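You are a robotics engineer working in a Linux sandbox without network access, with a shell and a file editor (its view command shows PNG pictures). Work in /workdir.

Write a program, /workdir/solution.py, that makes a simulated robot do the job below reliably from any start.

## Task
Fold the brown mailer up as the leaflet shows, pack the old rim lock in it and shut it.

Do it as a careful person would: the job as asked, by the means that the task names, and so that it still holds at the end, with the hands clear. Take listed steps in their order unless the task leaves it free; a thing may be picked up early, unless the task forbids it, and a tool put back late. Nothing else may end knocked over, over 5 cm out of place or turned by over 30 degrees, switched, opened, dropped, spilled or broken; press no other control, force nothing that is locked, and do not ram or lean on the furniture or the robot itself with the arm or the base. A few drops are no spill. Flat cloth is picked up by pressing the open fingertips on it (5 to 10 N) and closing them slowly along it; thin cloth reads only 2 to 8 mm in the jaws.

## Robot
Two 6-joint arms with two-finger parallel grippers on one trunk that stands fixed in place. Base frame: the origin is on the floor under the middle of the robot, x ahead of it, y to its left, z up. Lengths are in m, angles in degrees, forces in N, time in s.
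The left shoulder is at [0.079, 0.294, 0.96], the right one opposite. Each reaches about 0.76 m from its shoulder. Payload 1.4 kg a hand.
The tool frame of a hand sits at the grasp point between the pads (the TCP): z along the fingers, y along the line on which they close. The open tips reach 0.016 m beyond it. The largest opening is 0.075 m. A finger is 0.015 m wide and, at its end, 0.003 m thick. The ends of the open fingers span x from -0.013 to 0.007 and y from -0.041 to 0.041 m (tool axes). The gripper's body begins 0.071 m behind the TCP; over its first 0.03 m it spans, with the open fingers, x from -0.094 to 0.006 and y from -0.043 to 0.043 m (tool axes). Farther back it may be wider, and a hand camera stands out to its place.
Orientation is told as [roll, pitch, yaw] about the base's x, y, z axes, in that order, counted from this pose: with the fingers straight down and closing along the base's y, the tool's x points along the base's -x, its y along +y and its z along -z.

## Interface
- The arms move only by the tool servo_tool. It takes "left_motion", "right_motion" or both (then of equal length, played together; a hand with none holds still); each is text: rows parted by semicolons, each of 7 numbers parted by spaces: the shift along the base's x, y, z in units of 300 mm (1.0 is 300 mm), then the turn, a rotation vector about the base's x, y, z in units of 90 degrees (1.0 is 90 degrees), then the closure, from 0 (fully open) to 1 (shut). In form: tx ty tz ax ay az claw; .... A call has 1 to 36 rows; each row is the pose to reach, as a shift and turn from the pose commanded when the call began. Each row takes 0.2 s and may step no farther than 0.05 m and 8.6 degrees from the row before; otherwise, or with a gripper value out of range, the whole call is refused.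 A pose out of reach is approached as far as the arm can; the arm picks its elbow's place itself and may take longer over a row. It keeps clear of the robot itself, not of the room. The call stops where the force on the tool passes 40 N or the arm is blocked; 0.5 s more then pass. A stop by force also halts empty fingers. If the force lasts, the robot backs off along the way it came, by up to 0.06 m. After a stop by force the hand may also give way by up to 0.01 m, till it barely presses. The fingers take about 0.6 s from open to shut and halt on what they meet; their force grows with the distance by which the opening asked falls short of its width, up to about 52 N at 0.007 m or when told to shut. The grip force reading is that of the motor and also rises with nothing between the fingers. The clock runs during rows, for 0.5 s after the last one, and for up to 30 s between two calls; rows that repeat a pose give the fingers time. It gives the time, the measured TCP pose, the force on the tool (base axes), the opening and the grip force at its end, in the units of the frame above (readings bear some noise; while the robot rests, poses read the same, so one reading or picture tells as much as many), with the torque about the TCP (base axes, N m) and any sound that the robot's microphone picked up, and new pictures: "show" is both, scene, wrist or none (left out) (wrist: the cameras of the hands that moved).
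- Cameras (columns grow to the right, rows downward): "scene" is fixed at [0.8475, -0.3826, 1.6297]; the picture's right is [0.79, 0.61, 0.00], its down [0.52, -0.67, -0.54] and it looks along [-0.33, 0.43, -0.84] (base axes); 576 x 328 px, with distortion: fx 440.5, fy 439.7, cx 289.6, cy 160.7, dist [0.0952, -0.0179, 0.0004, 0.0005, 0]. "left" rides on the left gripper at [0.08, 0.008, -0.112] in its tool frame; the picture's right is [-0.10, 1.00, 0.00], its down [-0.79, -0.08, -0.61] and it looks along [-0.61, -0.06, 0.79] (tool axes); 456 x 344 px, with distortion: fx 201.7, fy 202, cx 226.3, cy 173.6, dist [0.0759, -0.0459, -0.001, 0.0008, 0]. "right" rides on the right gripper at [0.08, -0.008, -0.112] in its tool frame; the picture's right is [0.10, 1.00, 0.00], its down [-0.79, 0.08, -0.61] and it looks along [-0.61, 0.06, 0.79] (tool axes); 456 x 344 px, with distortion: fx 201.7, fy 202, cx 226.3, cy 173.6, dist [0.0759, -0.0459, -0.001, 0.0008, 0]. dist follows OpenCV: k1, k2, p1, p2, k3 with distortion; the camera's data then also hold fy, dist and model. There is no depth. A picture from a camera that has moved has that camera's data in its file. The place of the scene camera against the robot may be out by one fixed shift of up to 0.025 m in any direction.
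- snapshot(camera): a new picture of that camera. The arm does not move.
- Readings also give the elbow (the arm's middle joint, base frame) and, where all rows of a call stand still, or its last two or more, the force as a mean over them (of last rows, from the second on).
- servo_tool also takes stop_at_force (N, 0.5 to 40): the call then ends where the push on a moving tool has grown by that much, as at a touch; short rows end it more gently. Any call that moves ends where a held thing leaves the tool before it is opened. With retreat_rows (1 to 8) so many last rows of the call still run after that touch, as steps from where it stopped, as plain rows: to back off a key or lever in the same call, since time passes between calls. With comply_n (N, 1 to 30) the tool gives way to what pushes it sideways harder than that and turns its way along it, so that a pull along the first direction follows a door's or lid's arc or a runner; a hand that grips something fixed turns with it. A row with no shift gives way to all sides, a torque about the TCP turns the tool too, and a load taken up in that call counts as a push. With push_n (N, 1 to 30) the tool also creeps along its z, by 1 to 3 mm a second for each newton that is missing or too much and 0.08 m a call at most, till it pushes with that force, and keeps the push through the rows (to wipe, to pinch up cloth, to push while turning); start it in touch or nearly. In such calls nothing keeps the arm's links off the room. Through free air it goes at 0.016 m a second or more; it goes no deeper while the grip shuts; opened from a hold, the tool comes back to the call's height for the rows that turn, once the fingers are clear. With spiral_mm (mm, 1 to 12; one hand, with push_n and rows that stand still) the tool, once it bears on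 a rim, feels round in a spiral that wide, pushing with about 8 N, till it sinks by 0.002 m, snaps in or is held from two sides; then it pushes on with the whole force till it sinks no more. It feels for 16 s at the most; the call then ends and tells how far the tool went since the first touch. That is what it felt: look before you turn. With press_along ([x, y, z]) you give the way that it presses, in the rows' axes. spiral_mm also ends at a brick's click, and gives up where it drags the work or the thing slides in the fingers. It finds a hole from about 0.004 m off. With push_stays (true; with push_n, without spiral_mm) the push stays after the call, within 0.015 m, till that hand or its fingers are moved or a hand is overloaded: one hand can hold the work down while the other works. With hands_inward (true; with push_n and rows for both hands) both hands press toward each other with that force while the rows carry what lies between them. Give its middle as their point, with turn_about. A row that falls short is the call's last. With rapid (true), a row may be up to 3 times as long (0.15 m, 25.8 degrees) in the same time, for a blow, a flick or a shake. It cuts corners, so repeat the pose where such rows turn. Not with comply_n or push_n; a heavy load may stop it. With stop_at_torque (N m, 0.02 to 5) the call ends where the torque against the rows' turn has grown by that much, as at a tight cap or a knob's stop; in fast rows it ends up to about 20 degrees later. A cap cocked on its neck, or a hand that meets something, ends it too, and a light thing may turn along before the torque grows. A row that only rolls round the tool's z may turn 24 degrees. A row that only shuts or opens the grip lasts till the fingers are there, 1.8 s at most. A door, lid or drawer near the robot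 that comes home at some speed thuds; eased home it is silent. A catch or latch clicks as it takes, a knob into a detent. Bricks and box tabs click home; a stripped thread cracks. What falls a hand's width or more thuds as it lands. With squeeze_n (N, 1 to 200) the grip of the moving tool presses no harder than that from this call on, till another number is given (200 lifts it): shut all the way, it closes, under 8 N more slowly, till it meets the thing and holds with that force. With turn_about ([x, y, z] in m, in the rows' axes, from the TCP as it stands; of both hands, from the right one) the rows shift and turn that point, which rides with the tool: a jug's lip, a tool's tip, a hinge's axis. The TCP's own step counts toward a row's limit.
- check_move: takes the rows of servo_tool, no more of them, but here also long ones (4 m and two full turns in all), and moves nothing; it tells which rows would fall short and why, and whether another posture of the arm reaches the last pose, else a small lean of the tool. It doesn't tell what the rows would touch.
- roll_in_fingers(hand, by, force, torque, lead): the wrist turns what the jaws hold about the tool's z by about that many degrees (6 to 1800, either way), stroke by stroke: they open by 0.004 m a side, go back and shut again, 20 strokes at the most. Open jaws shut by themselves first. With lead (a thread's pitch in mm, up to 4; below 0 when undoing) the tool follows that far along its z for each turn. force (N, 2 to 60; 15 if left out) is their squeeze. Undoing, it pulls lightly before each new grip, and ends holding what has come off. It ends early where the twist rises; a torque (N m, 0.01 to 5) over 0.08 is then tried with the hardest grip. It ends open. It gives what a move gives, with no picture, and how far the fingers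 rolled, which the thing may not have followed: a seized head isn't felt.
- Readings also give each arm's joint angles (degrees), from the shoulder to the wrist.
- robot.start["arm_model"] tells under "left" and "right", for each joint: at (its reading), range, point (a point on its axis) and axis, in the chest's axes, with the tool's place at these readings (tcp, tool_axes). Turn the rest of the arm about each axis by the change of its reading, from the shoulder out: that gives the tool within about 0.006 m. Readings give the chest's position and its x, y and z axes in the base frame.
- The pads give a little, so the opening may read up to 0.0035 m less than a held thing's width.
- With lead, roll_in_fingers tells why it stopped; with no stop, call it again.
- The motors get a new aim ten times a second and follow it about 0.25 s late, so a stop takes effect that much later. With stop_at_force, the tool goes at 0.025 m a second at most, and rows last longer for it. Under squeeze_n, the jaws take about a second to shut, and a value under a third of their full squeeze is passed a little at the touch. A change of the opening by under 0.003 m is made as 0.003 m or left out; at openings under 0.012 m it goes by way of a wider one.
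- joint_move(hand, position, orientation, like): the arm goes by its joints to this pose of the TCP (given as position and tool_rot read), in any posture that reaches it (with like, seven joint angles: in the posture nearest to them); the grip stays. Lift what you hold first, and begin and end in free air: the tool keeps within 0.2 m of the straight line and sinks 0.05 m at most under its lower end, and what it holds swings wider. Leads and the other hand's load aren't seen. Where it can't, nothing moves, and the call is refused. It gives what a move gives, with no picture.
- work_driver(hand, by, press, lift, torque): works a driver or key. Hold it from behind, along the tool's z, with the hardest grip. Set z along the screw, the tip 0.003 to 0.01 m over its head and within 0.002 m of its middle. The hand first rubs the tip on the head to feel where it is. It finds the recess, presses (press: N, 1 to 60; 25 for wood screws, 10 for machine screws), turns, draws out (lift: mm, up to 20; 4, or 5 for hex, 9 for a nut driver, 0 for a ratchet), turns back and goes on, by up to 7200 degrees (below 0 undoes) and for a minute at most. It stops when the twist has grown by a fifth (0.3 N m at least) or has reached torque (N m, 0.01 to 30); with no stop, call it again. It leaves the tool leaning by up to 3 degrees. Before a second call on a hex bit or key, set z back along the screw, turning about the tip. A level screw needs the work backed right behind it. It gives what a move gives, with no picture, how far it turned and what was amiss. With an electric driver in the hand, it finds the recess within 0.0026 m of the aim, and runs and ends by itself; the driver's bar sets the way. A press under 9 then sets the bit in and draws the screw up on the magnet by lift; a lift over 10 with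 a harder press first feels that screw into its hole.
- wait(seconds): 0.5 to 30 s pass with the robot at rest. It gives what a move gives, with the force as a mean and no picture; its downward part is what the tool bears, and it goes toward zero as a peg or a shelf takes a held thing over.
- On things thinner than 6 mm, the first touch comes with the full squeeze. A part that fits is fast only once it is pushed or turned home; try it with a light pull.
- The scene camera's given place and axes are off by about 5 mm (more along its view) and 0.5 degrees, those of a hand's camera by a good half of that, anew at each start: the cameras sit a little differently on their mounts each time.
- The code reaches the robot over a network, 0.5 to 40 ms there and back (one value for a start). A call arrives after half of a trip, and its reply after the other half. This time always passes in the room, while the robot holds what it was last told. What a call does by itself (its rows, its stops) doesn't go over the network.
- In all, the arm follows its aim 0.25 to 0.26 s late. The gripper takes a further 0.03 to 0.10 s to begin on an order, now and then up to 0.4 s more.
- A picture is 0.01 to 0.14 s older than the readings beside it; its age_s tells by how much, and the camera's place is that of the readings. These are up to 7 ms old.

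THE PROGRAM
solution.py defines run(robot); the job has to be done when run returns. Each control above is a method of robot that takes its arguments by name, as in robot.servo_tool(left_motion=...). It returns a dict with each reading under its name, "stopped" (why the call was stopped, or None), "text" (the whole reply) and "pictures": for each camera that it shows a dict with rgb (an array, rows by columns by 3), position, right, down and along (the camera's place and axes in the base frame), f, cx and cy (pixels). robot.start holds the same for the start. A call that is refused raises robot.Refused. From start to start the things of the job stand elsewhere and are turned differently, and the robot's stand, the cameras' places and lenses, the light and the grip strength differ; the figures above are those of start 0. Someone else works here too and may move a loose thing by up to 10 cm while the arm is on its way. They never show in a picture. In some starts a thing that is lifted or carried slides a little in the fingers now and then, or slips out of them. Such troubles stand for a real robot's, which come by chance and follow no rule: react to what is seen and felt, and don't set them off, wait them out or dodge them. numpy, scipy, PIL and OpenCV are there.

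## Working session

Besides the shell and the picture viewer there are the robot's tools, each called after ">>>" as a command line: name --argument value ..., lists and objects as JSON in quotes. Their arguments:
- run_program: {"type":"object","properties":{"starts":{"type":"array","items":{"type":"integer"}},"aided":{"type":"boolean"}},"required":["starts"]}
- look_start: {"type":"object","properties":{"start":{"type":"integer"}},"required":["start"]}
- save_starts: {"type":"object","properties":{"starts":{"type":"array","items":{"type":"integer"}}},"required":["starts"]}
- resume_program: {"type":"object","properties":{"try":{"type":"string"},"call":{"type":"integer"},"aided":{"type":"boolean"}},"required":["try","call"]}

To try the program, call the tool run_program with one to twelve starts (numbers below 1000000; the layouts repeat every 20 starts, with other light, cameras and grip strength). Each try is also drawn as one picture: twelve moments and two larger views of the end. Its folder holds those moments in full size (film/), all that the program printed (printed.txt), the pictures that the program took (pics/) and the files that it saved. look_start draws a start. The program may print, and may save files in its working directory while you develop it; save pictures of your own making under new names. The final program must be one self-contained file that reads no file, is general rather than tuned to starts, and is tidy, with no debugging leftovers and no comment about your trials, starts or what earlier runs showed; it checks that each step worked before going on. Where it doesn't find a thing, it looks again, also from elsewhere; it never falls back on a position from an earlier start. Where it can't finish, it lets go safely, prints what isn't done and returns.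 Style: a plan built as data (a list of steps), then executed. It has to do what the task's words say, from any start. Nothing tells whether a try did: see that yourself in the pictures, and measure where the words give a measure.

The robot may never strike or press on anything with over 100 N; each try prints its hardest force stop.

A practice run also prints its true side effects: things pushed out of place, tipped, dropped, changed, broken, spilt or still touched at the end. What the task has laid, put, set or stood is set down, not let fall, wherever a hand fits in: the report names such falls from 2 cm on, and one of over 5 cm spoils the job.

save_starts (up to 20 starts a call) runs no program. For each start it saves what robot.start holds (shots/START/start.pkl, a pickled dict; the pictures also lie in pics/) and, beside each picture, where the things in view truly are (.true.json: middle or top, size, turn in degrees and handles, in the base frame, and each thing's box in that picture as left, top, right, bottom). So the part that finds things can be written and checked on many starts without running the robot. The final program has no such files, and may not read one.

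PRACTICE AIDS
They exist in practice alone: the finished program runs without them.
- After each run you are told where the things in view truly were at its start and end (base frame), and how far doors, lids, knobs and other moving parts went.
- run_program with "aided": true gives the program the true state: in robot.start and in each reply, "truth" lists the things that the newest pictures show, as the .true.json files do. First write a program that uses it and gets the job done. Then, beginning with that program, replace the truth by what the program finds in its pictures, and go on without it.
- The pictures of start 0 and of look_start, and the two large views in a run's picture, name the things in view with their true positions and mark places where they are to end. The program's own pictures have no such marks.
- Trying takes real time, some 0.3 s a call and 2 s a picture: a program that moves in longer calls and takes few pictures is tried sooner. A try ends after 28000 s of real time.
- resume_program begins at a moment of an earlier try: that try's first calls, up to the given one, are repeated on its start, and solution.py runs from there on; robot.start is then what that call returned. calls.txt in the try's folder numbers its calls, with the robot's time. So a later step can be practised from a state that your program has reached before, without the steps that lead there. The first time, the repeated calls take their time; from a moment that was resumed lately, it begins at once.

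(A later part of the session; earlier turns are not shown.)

View /tmp/m.png

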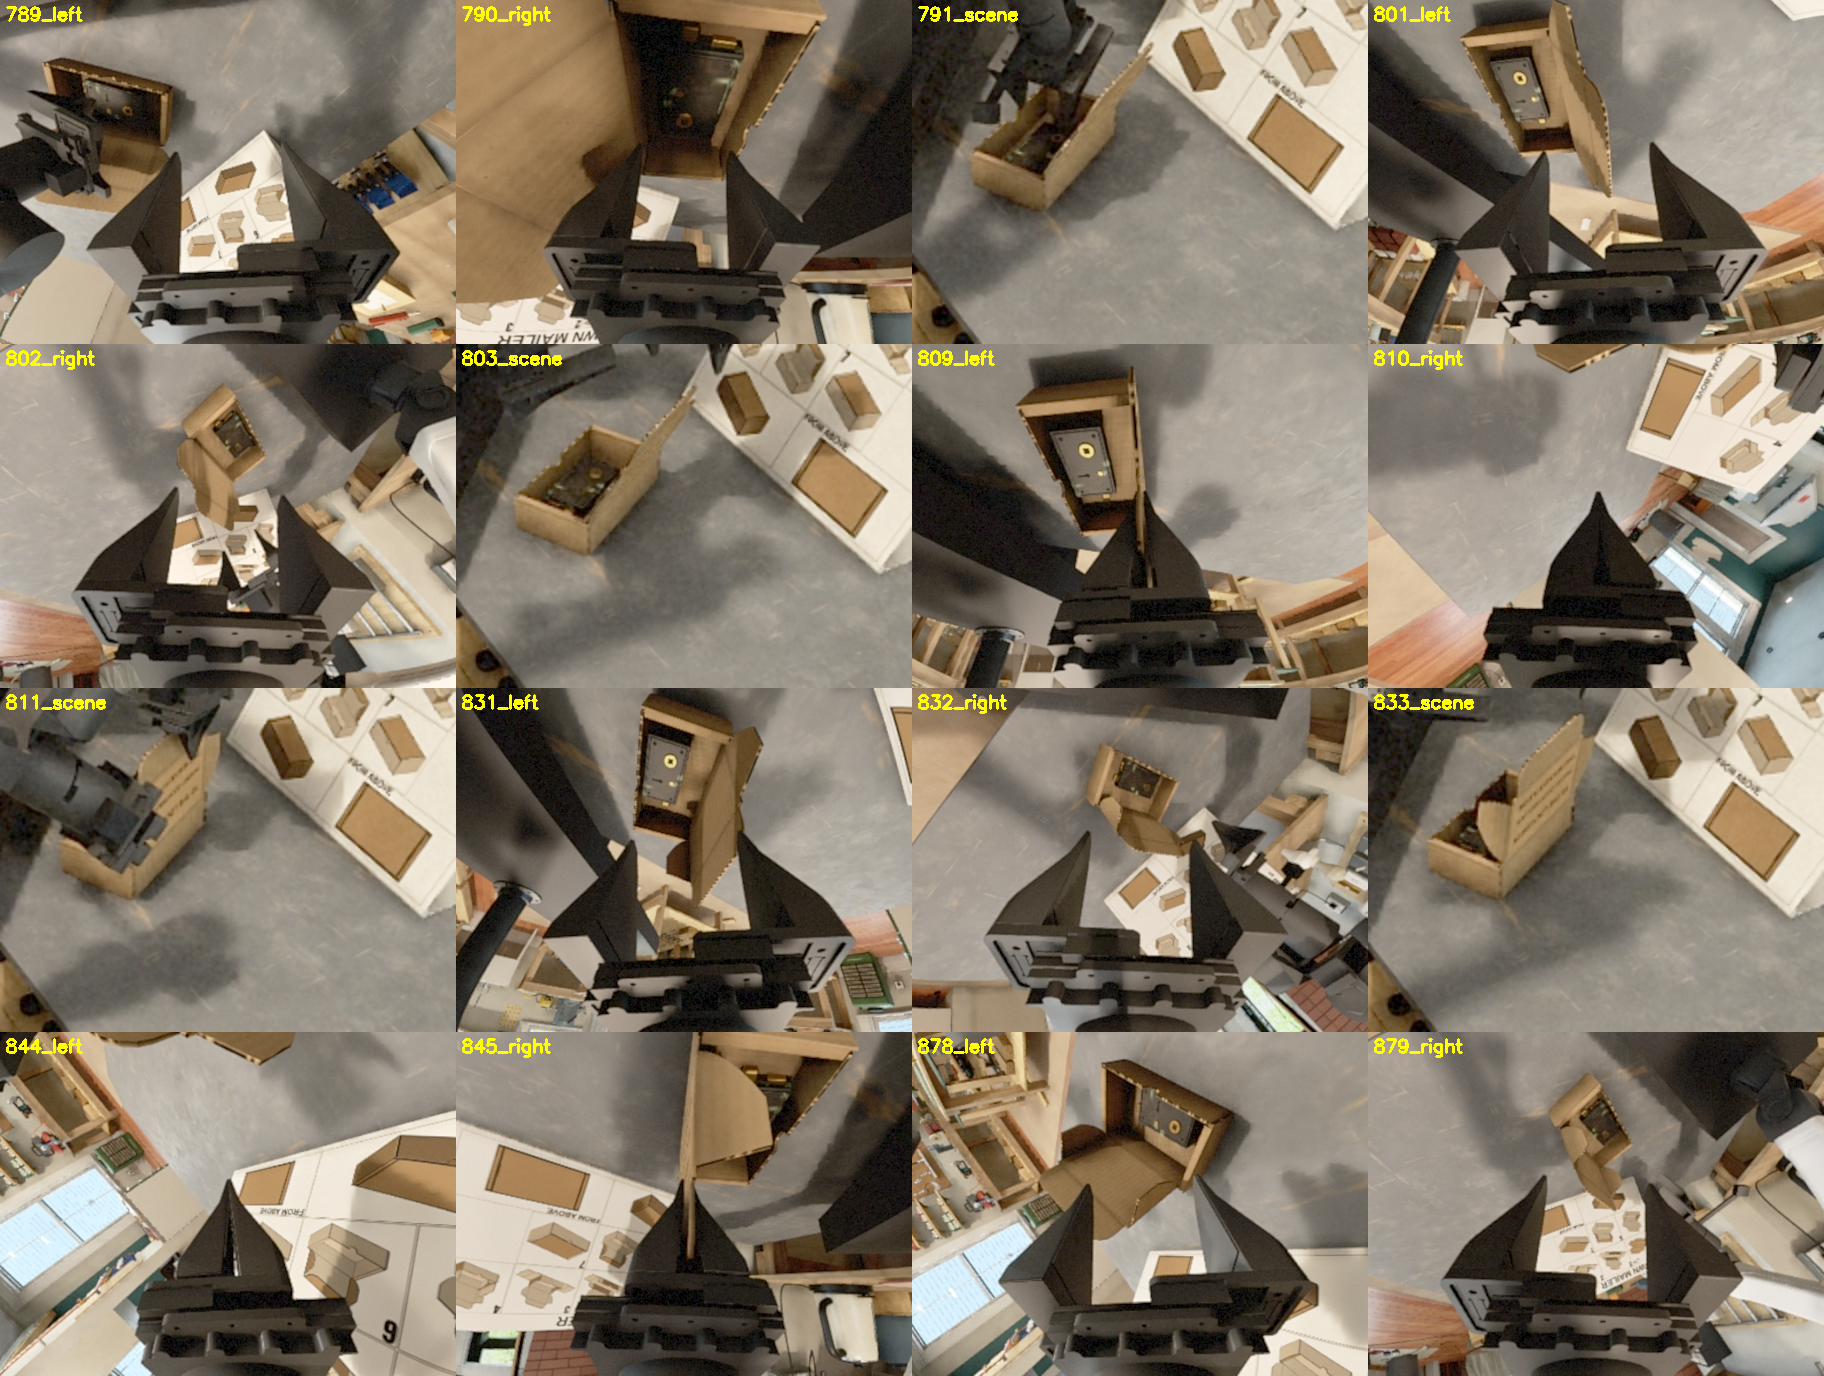

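```bash
cd /workdir && for f in $(grep -l "shifted by" runs/*/out.txt); do echo "$f $(grep -A3 'shifted by' $f | grep -m2 'shifted\|seat' | tr '\n' ' ')"; done; echo; grep -h -m1 seat runs/*/out.txt | tr '\n' ' ' | sed 's/  seat //g'; echo; grep -n "def loaded" -A3 src/*.py; f=$(grep -l "shifted by" runs/*/out.txt | tail -3); for g in $f; do grep -B22 'shifted by' ${g%out.txt}trace.txt | cut -c1-110; done
```

```text
runs/088_start34/out.txt   shifted by -10   seat (2 3 12)1 
runs/107_start416/out.txt   shifted by 13   seat (0 1 12)178 

(0 1 12)-2 (-4 0 12)179 (-6 3 12)179 (-11 -1 12)179 (2 3 12)1 (1 0 12)-3 (-5 2 12)179 (2 1 12)-2 (-8 1 12)-179 (-8 0 12)178 (-9 0 12)-180 (-11 -1 12)179 (-6 0 12)179 (-6 2 12)-180 (-4 0 12)-179 (-4 -1 12)-179 (-5 0 12)179 (-2 1 12)179 (-12 1 12)178 (7 0 12)-1 (1 3 12)-3 (-2 4 12)178 (3 2 12)2 (-6 0 12)-179 (-1 2 12)4 (-3 1 12)179 (-11 0 12)-179 (12 -1 12)0 (5 -3 12)-2 (10 1 12)0 (-3 2 12)179 (6 0 12)0 (8 1 12)-2 (11 -7 12)2 (11 -7 12)2 (11 -7 12)2 (-5 1 12)179 (7 1 12)-2 (-3 1 12)179 (-4 4 12)179 (-5 1 12)178 (-12 1 12)178 (-11 0 12)179 (-1 1 12)-1 (-4 1 12)178 (-4 3 12)-180 (-4 1 12)179 (0 0 12)-180 (3 0 12)-4 (5 1 12)-1 (-7 1 12)179 (0 1 12)178 (2 0 12)-1 (9 0 12)0 (-8 -1 12)-178 (-9 2 12)178 (5 1 12)-1 (-2 3 12)-180 (9 1 12)-1 (3 1 12)-1 (6 1 12)3 (-7 2 12)-180 (9 1 12)0 (6 0 12)0 (-6 0 12)178 (3 1 12)2 (-3 0 12)179 (-6 1 12)-177 (8 1 12)-2 (-8 2 12)-180 (-3 1 12)178 (7 2 12)0 (-2 1 12)-179 (-10 0 12)-179 (5 0 12)0 (-4 -2 12)-180 (-2 1 12)179 (-7 0 12)-180 (0 0 12)1 (8 -1 12)1 (0 1 12)-180 (7 1 12)0 (-9 1 12)179 (0 1 12)-1 (-4 0 12)178 (-7 1 12)-180 (-1 -1 12)179 
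src/moves.py:206:def loaded(way):
src/moves.py-207-    return way.but(gap=0, push=(0, 0, LOCK_WEIGHT))
src/moves.py-208-
src/moves.py-209-
   look 588 err(9 -2 -1) cov0.96 
    589 lock at (312 181 826) -112.0
  589 t960 box(315 194 -112) |l(9 0 81) e(0 -1 -1) w56 
    590 lock at (313 180 754) -112.0
  590 t963 box(315 194 -113) |l(10 2 7) e(1 0 0) w56 
  591 t964 box(318 194 -114) |l(11 -1 7) e(1 0 0) w64 fr=88
  592 t965 box(318 194 -114) |l(11 -1 82) e(1 0 0) w64 
  596 t968 box(318 194 -114) |l(-85 -28 174) e(0 -1 0) w75 
   look 599 err(3 -3 0) cov0.92 
  600 t973 box(318 194 -114) |l(9 -1 79) e(0 -2 -3) w64 
   look 603 err(7 -2 0) cov0.92 
  604 t976 box(318 194 -114) |l(14 -2 8) e(2 -3 1) w63 
  605 t978 box(318 194 -114) |l(14 -2 8) e(2 -3 1) w56 
  606 t978 box(318 194 -114) |l(14 -2 8) e(2 -3 1) w56 
    607 lock at (320 188 762) -113.0
  607 t980 box(318 194 -114) |l(3 2 18) e(1 1 1) w56 
    608 lock at (321 192 753) -113.0
  608 t981 box(318 194 -114) |l(-1 2 8) e(-2 1 1) w56 
  609 t983 box(320 194 -115) |l(1 -1 9) e(-2 0 2) w64 
  610 t984 box(320 194 -115) |l(0 -1 82) e(-2 0 0) w64 
  611 t988 box(320 194 -115) |l(-87 -29 173) e(0 -1 -1) w75 
   look 614 err(3 -2 0) cov0.91 
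  shifted by -10
  537 t809 box(339 165 -118) |r(0 5 85) e(-1 1 3) w56 
  538 t810 box(339 165 -118) |r(1 5 85) e(-1 0 3) w56 
    539 lock at (351 175 824) 61.0
  539 t811 box(339 165 -118) |r(3 4 81) e(1 0 -1) w56 
    540 lock at (352 177 754) 61.0
  540 t813 box(340 163 -116) |r(0 2 10) e(0 -1 3) w56 
  541 t814 box(341 162 -116) |r(-1 1 10) e(-1 -1 3) w63 
  542 t816 box(341 162 -116) |r(0 1 80) e(0 0 -2) w64 
  546 t819 box(341 162 -116) |r(212 4 266) e(0 2 1) w75 
   look 549 err(3 2 0) cov0.98 
  550 t824 box(341 162 -116) |r(-4 5 80) e(0 0 -2) w64 
   look 553 err(2 2 0) cov0.87 
  554 t827 box(341 162 -116) |r(-11 1 15) e(-6 -3 8) w64 
  555 t828 box(341 162 -116) |r(-11 2 14) e(-6 -2 7) w56 
  556 t829 box(341 162 -116) |r(-11 2 14) e(-6 -2 7) w56 
    557 lock at (343 164 755) 63.0
  557 t830 box(341 162 -116) |r(5 2 18) e(-4 -3 1) w56 
  558 t832 box(341 162 -116) |r(8 3 14) e(-1 -2 7) w56 
  559 t832 box(341 161 -115) |r(7 1 12) e(0 -3 5) w64 
  560 t834 box(341 161 -115) |r(9 1 80) e(1 -3 -2) w64 
  561 t837 box(341 161 -115) |r(213 2 265) e(1 0 1) w75 
   look 564 err(2 2 -1) cov0.96 
  shifted by 13
```

```bash
cd /workdir && cmp solution.py runs/123_start520/solution.py && echo same-as-tested && python - <<'EOF'
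import cv2,glob,numpy as np
ims=[]
for d in sorted(glob.glob('runs/123_*')):
    im=cv2.imread(d+'/film.png')[600:1000]
    im=cv2.resize(im,None,fx=.72,fy=.72,interpolation=cv2.INTER_AREA); cv2.putText(im,d[-3:],(5,40),0,.9,(0,255,255),2); ims.append(im)
cv2.imwrite('/tmp/m.png',np.vstack([np.hstack(ims[i:i+2]) for i in range(0,10,2)]))
EOF
head -30 solution.py; grep -n -i "start [0-9]\|trial\|run [0-9]\|debug\|TODO" solution.py; grep -c "print(" solution.py
```

```text
same-as-tested
"""Folds the brown mailer as its leaflet shows, packs the rim lock in it and shuts it.

PLAN, at the end, lists the steps. For each one the mailer is slid to where the arms can do it, the hands run
through waypoints given in the mailer's own frame, and the cameras then check how its creases have come to rest.
"""
import collections
import contextlib
import functools
import itertools
import math
import re

import cv2
import numpy as np
from scipy.spatial import cKDTree
from scipy.spatial.transform import Rotation

SIDE = {'left': 1, 'right': -1}
OTHER = {'left': 'right', 'right': 'left'}
TABLE = 0.740
OPEN = 75.0
DOWN = np.diag([-1.0, 1.0, -1.0])


def cs(degrees):
    return np.cos(np.radians(degrees)), np.sin(np.radians(degrees))


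def spin(axis, degrees):
    """Rotation matrices about the x (0), y (1) or z (2) axis."""
9
```

View /tmp/m.png

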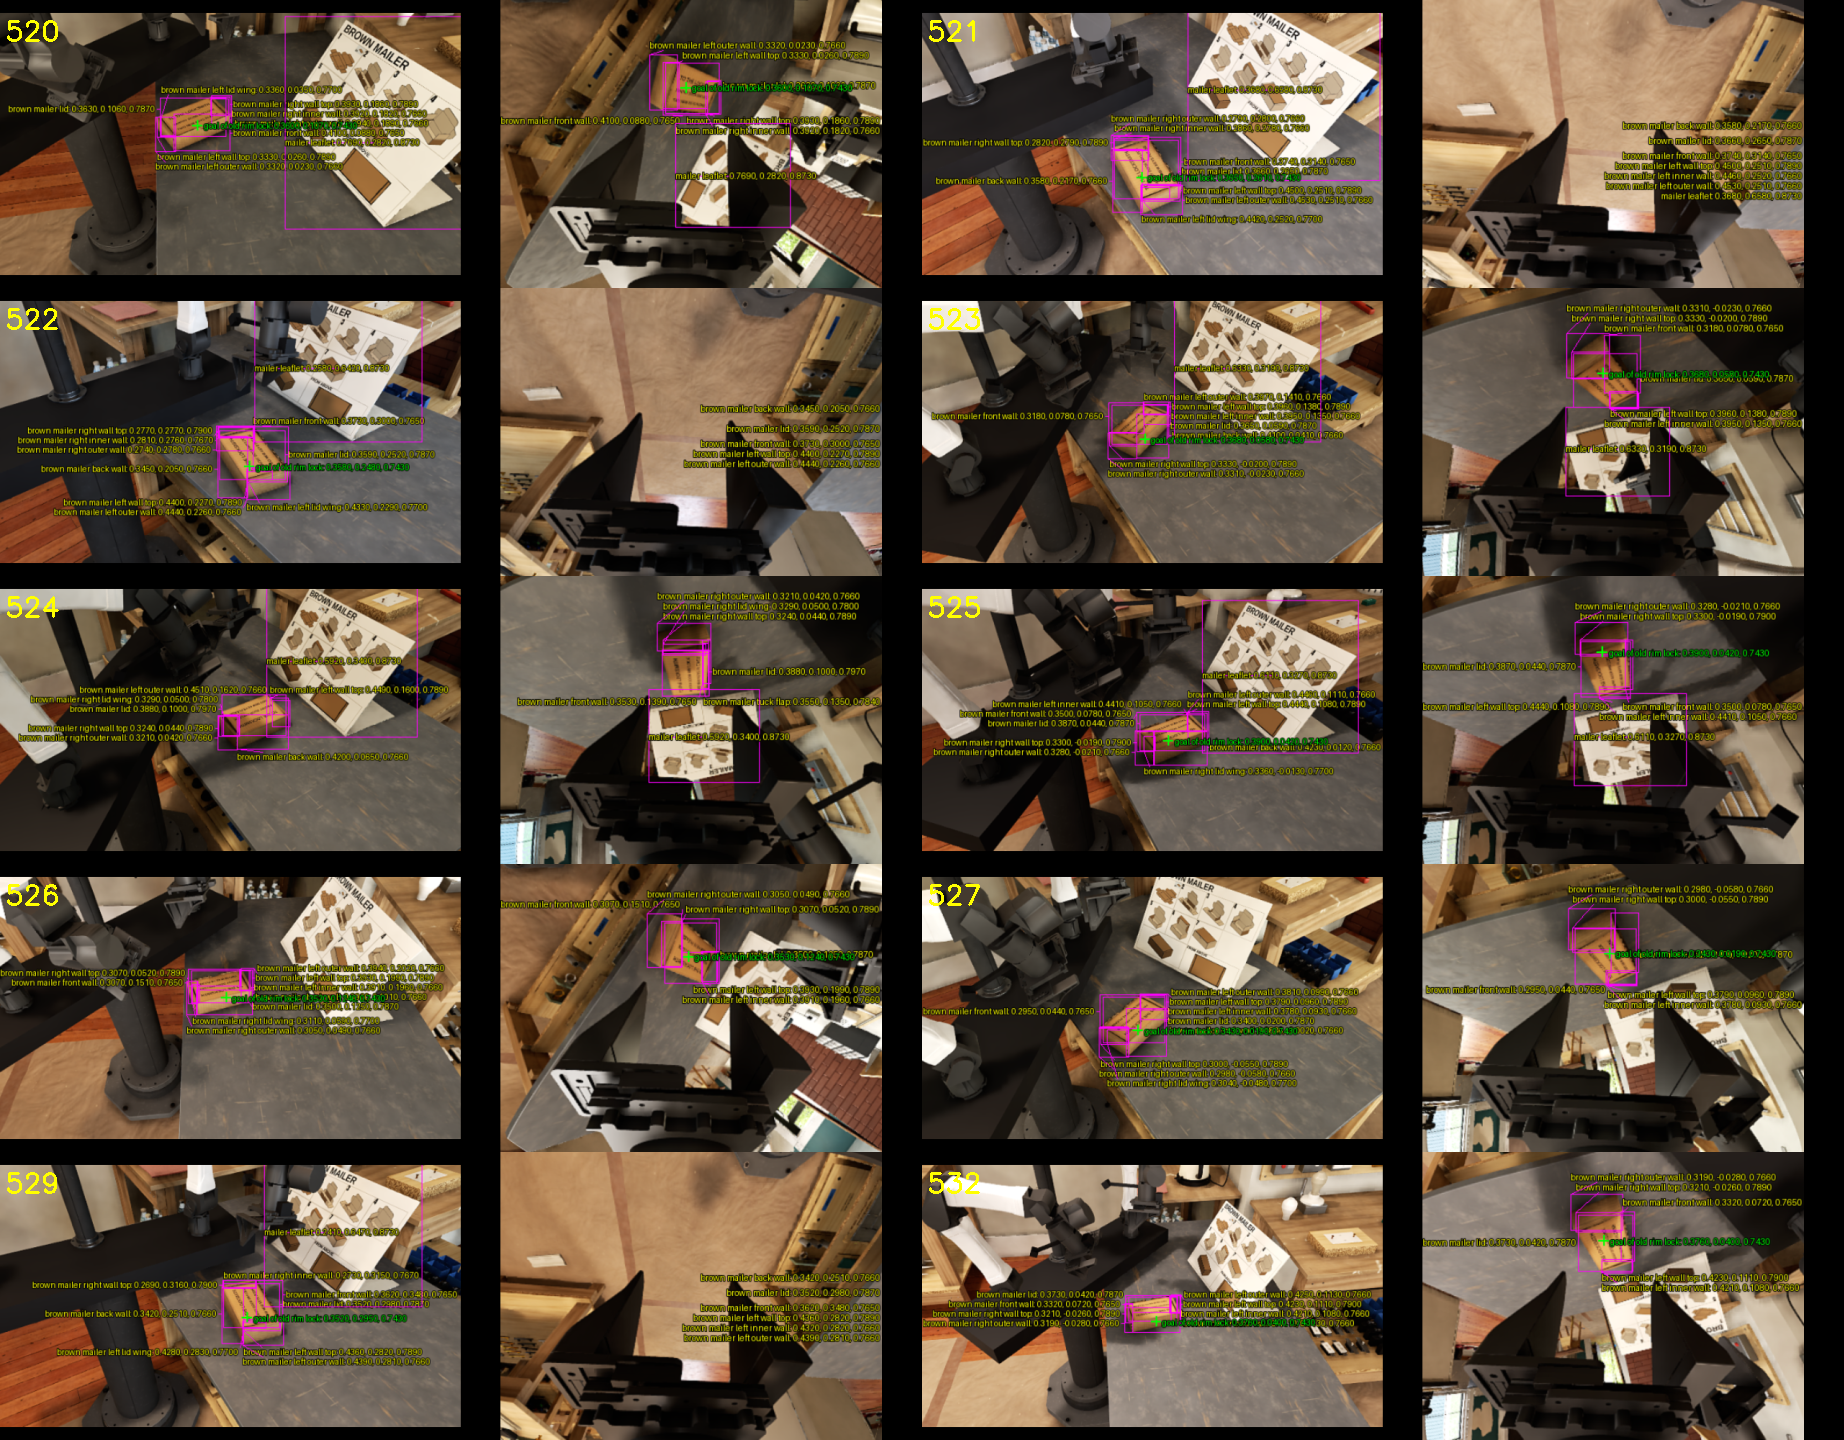

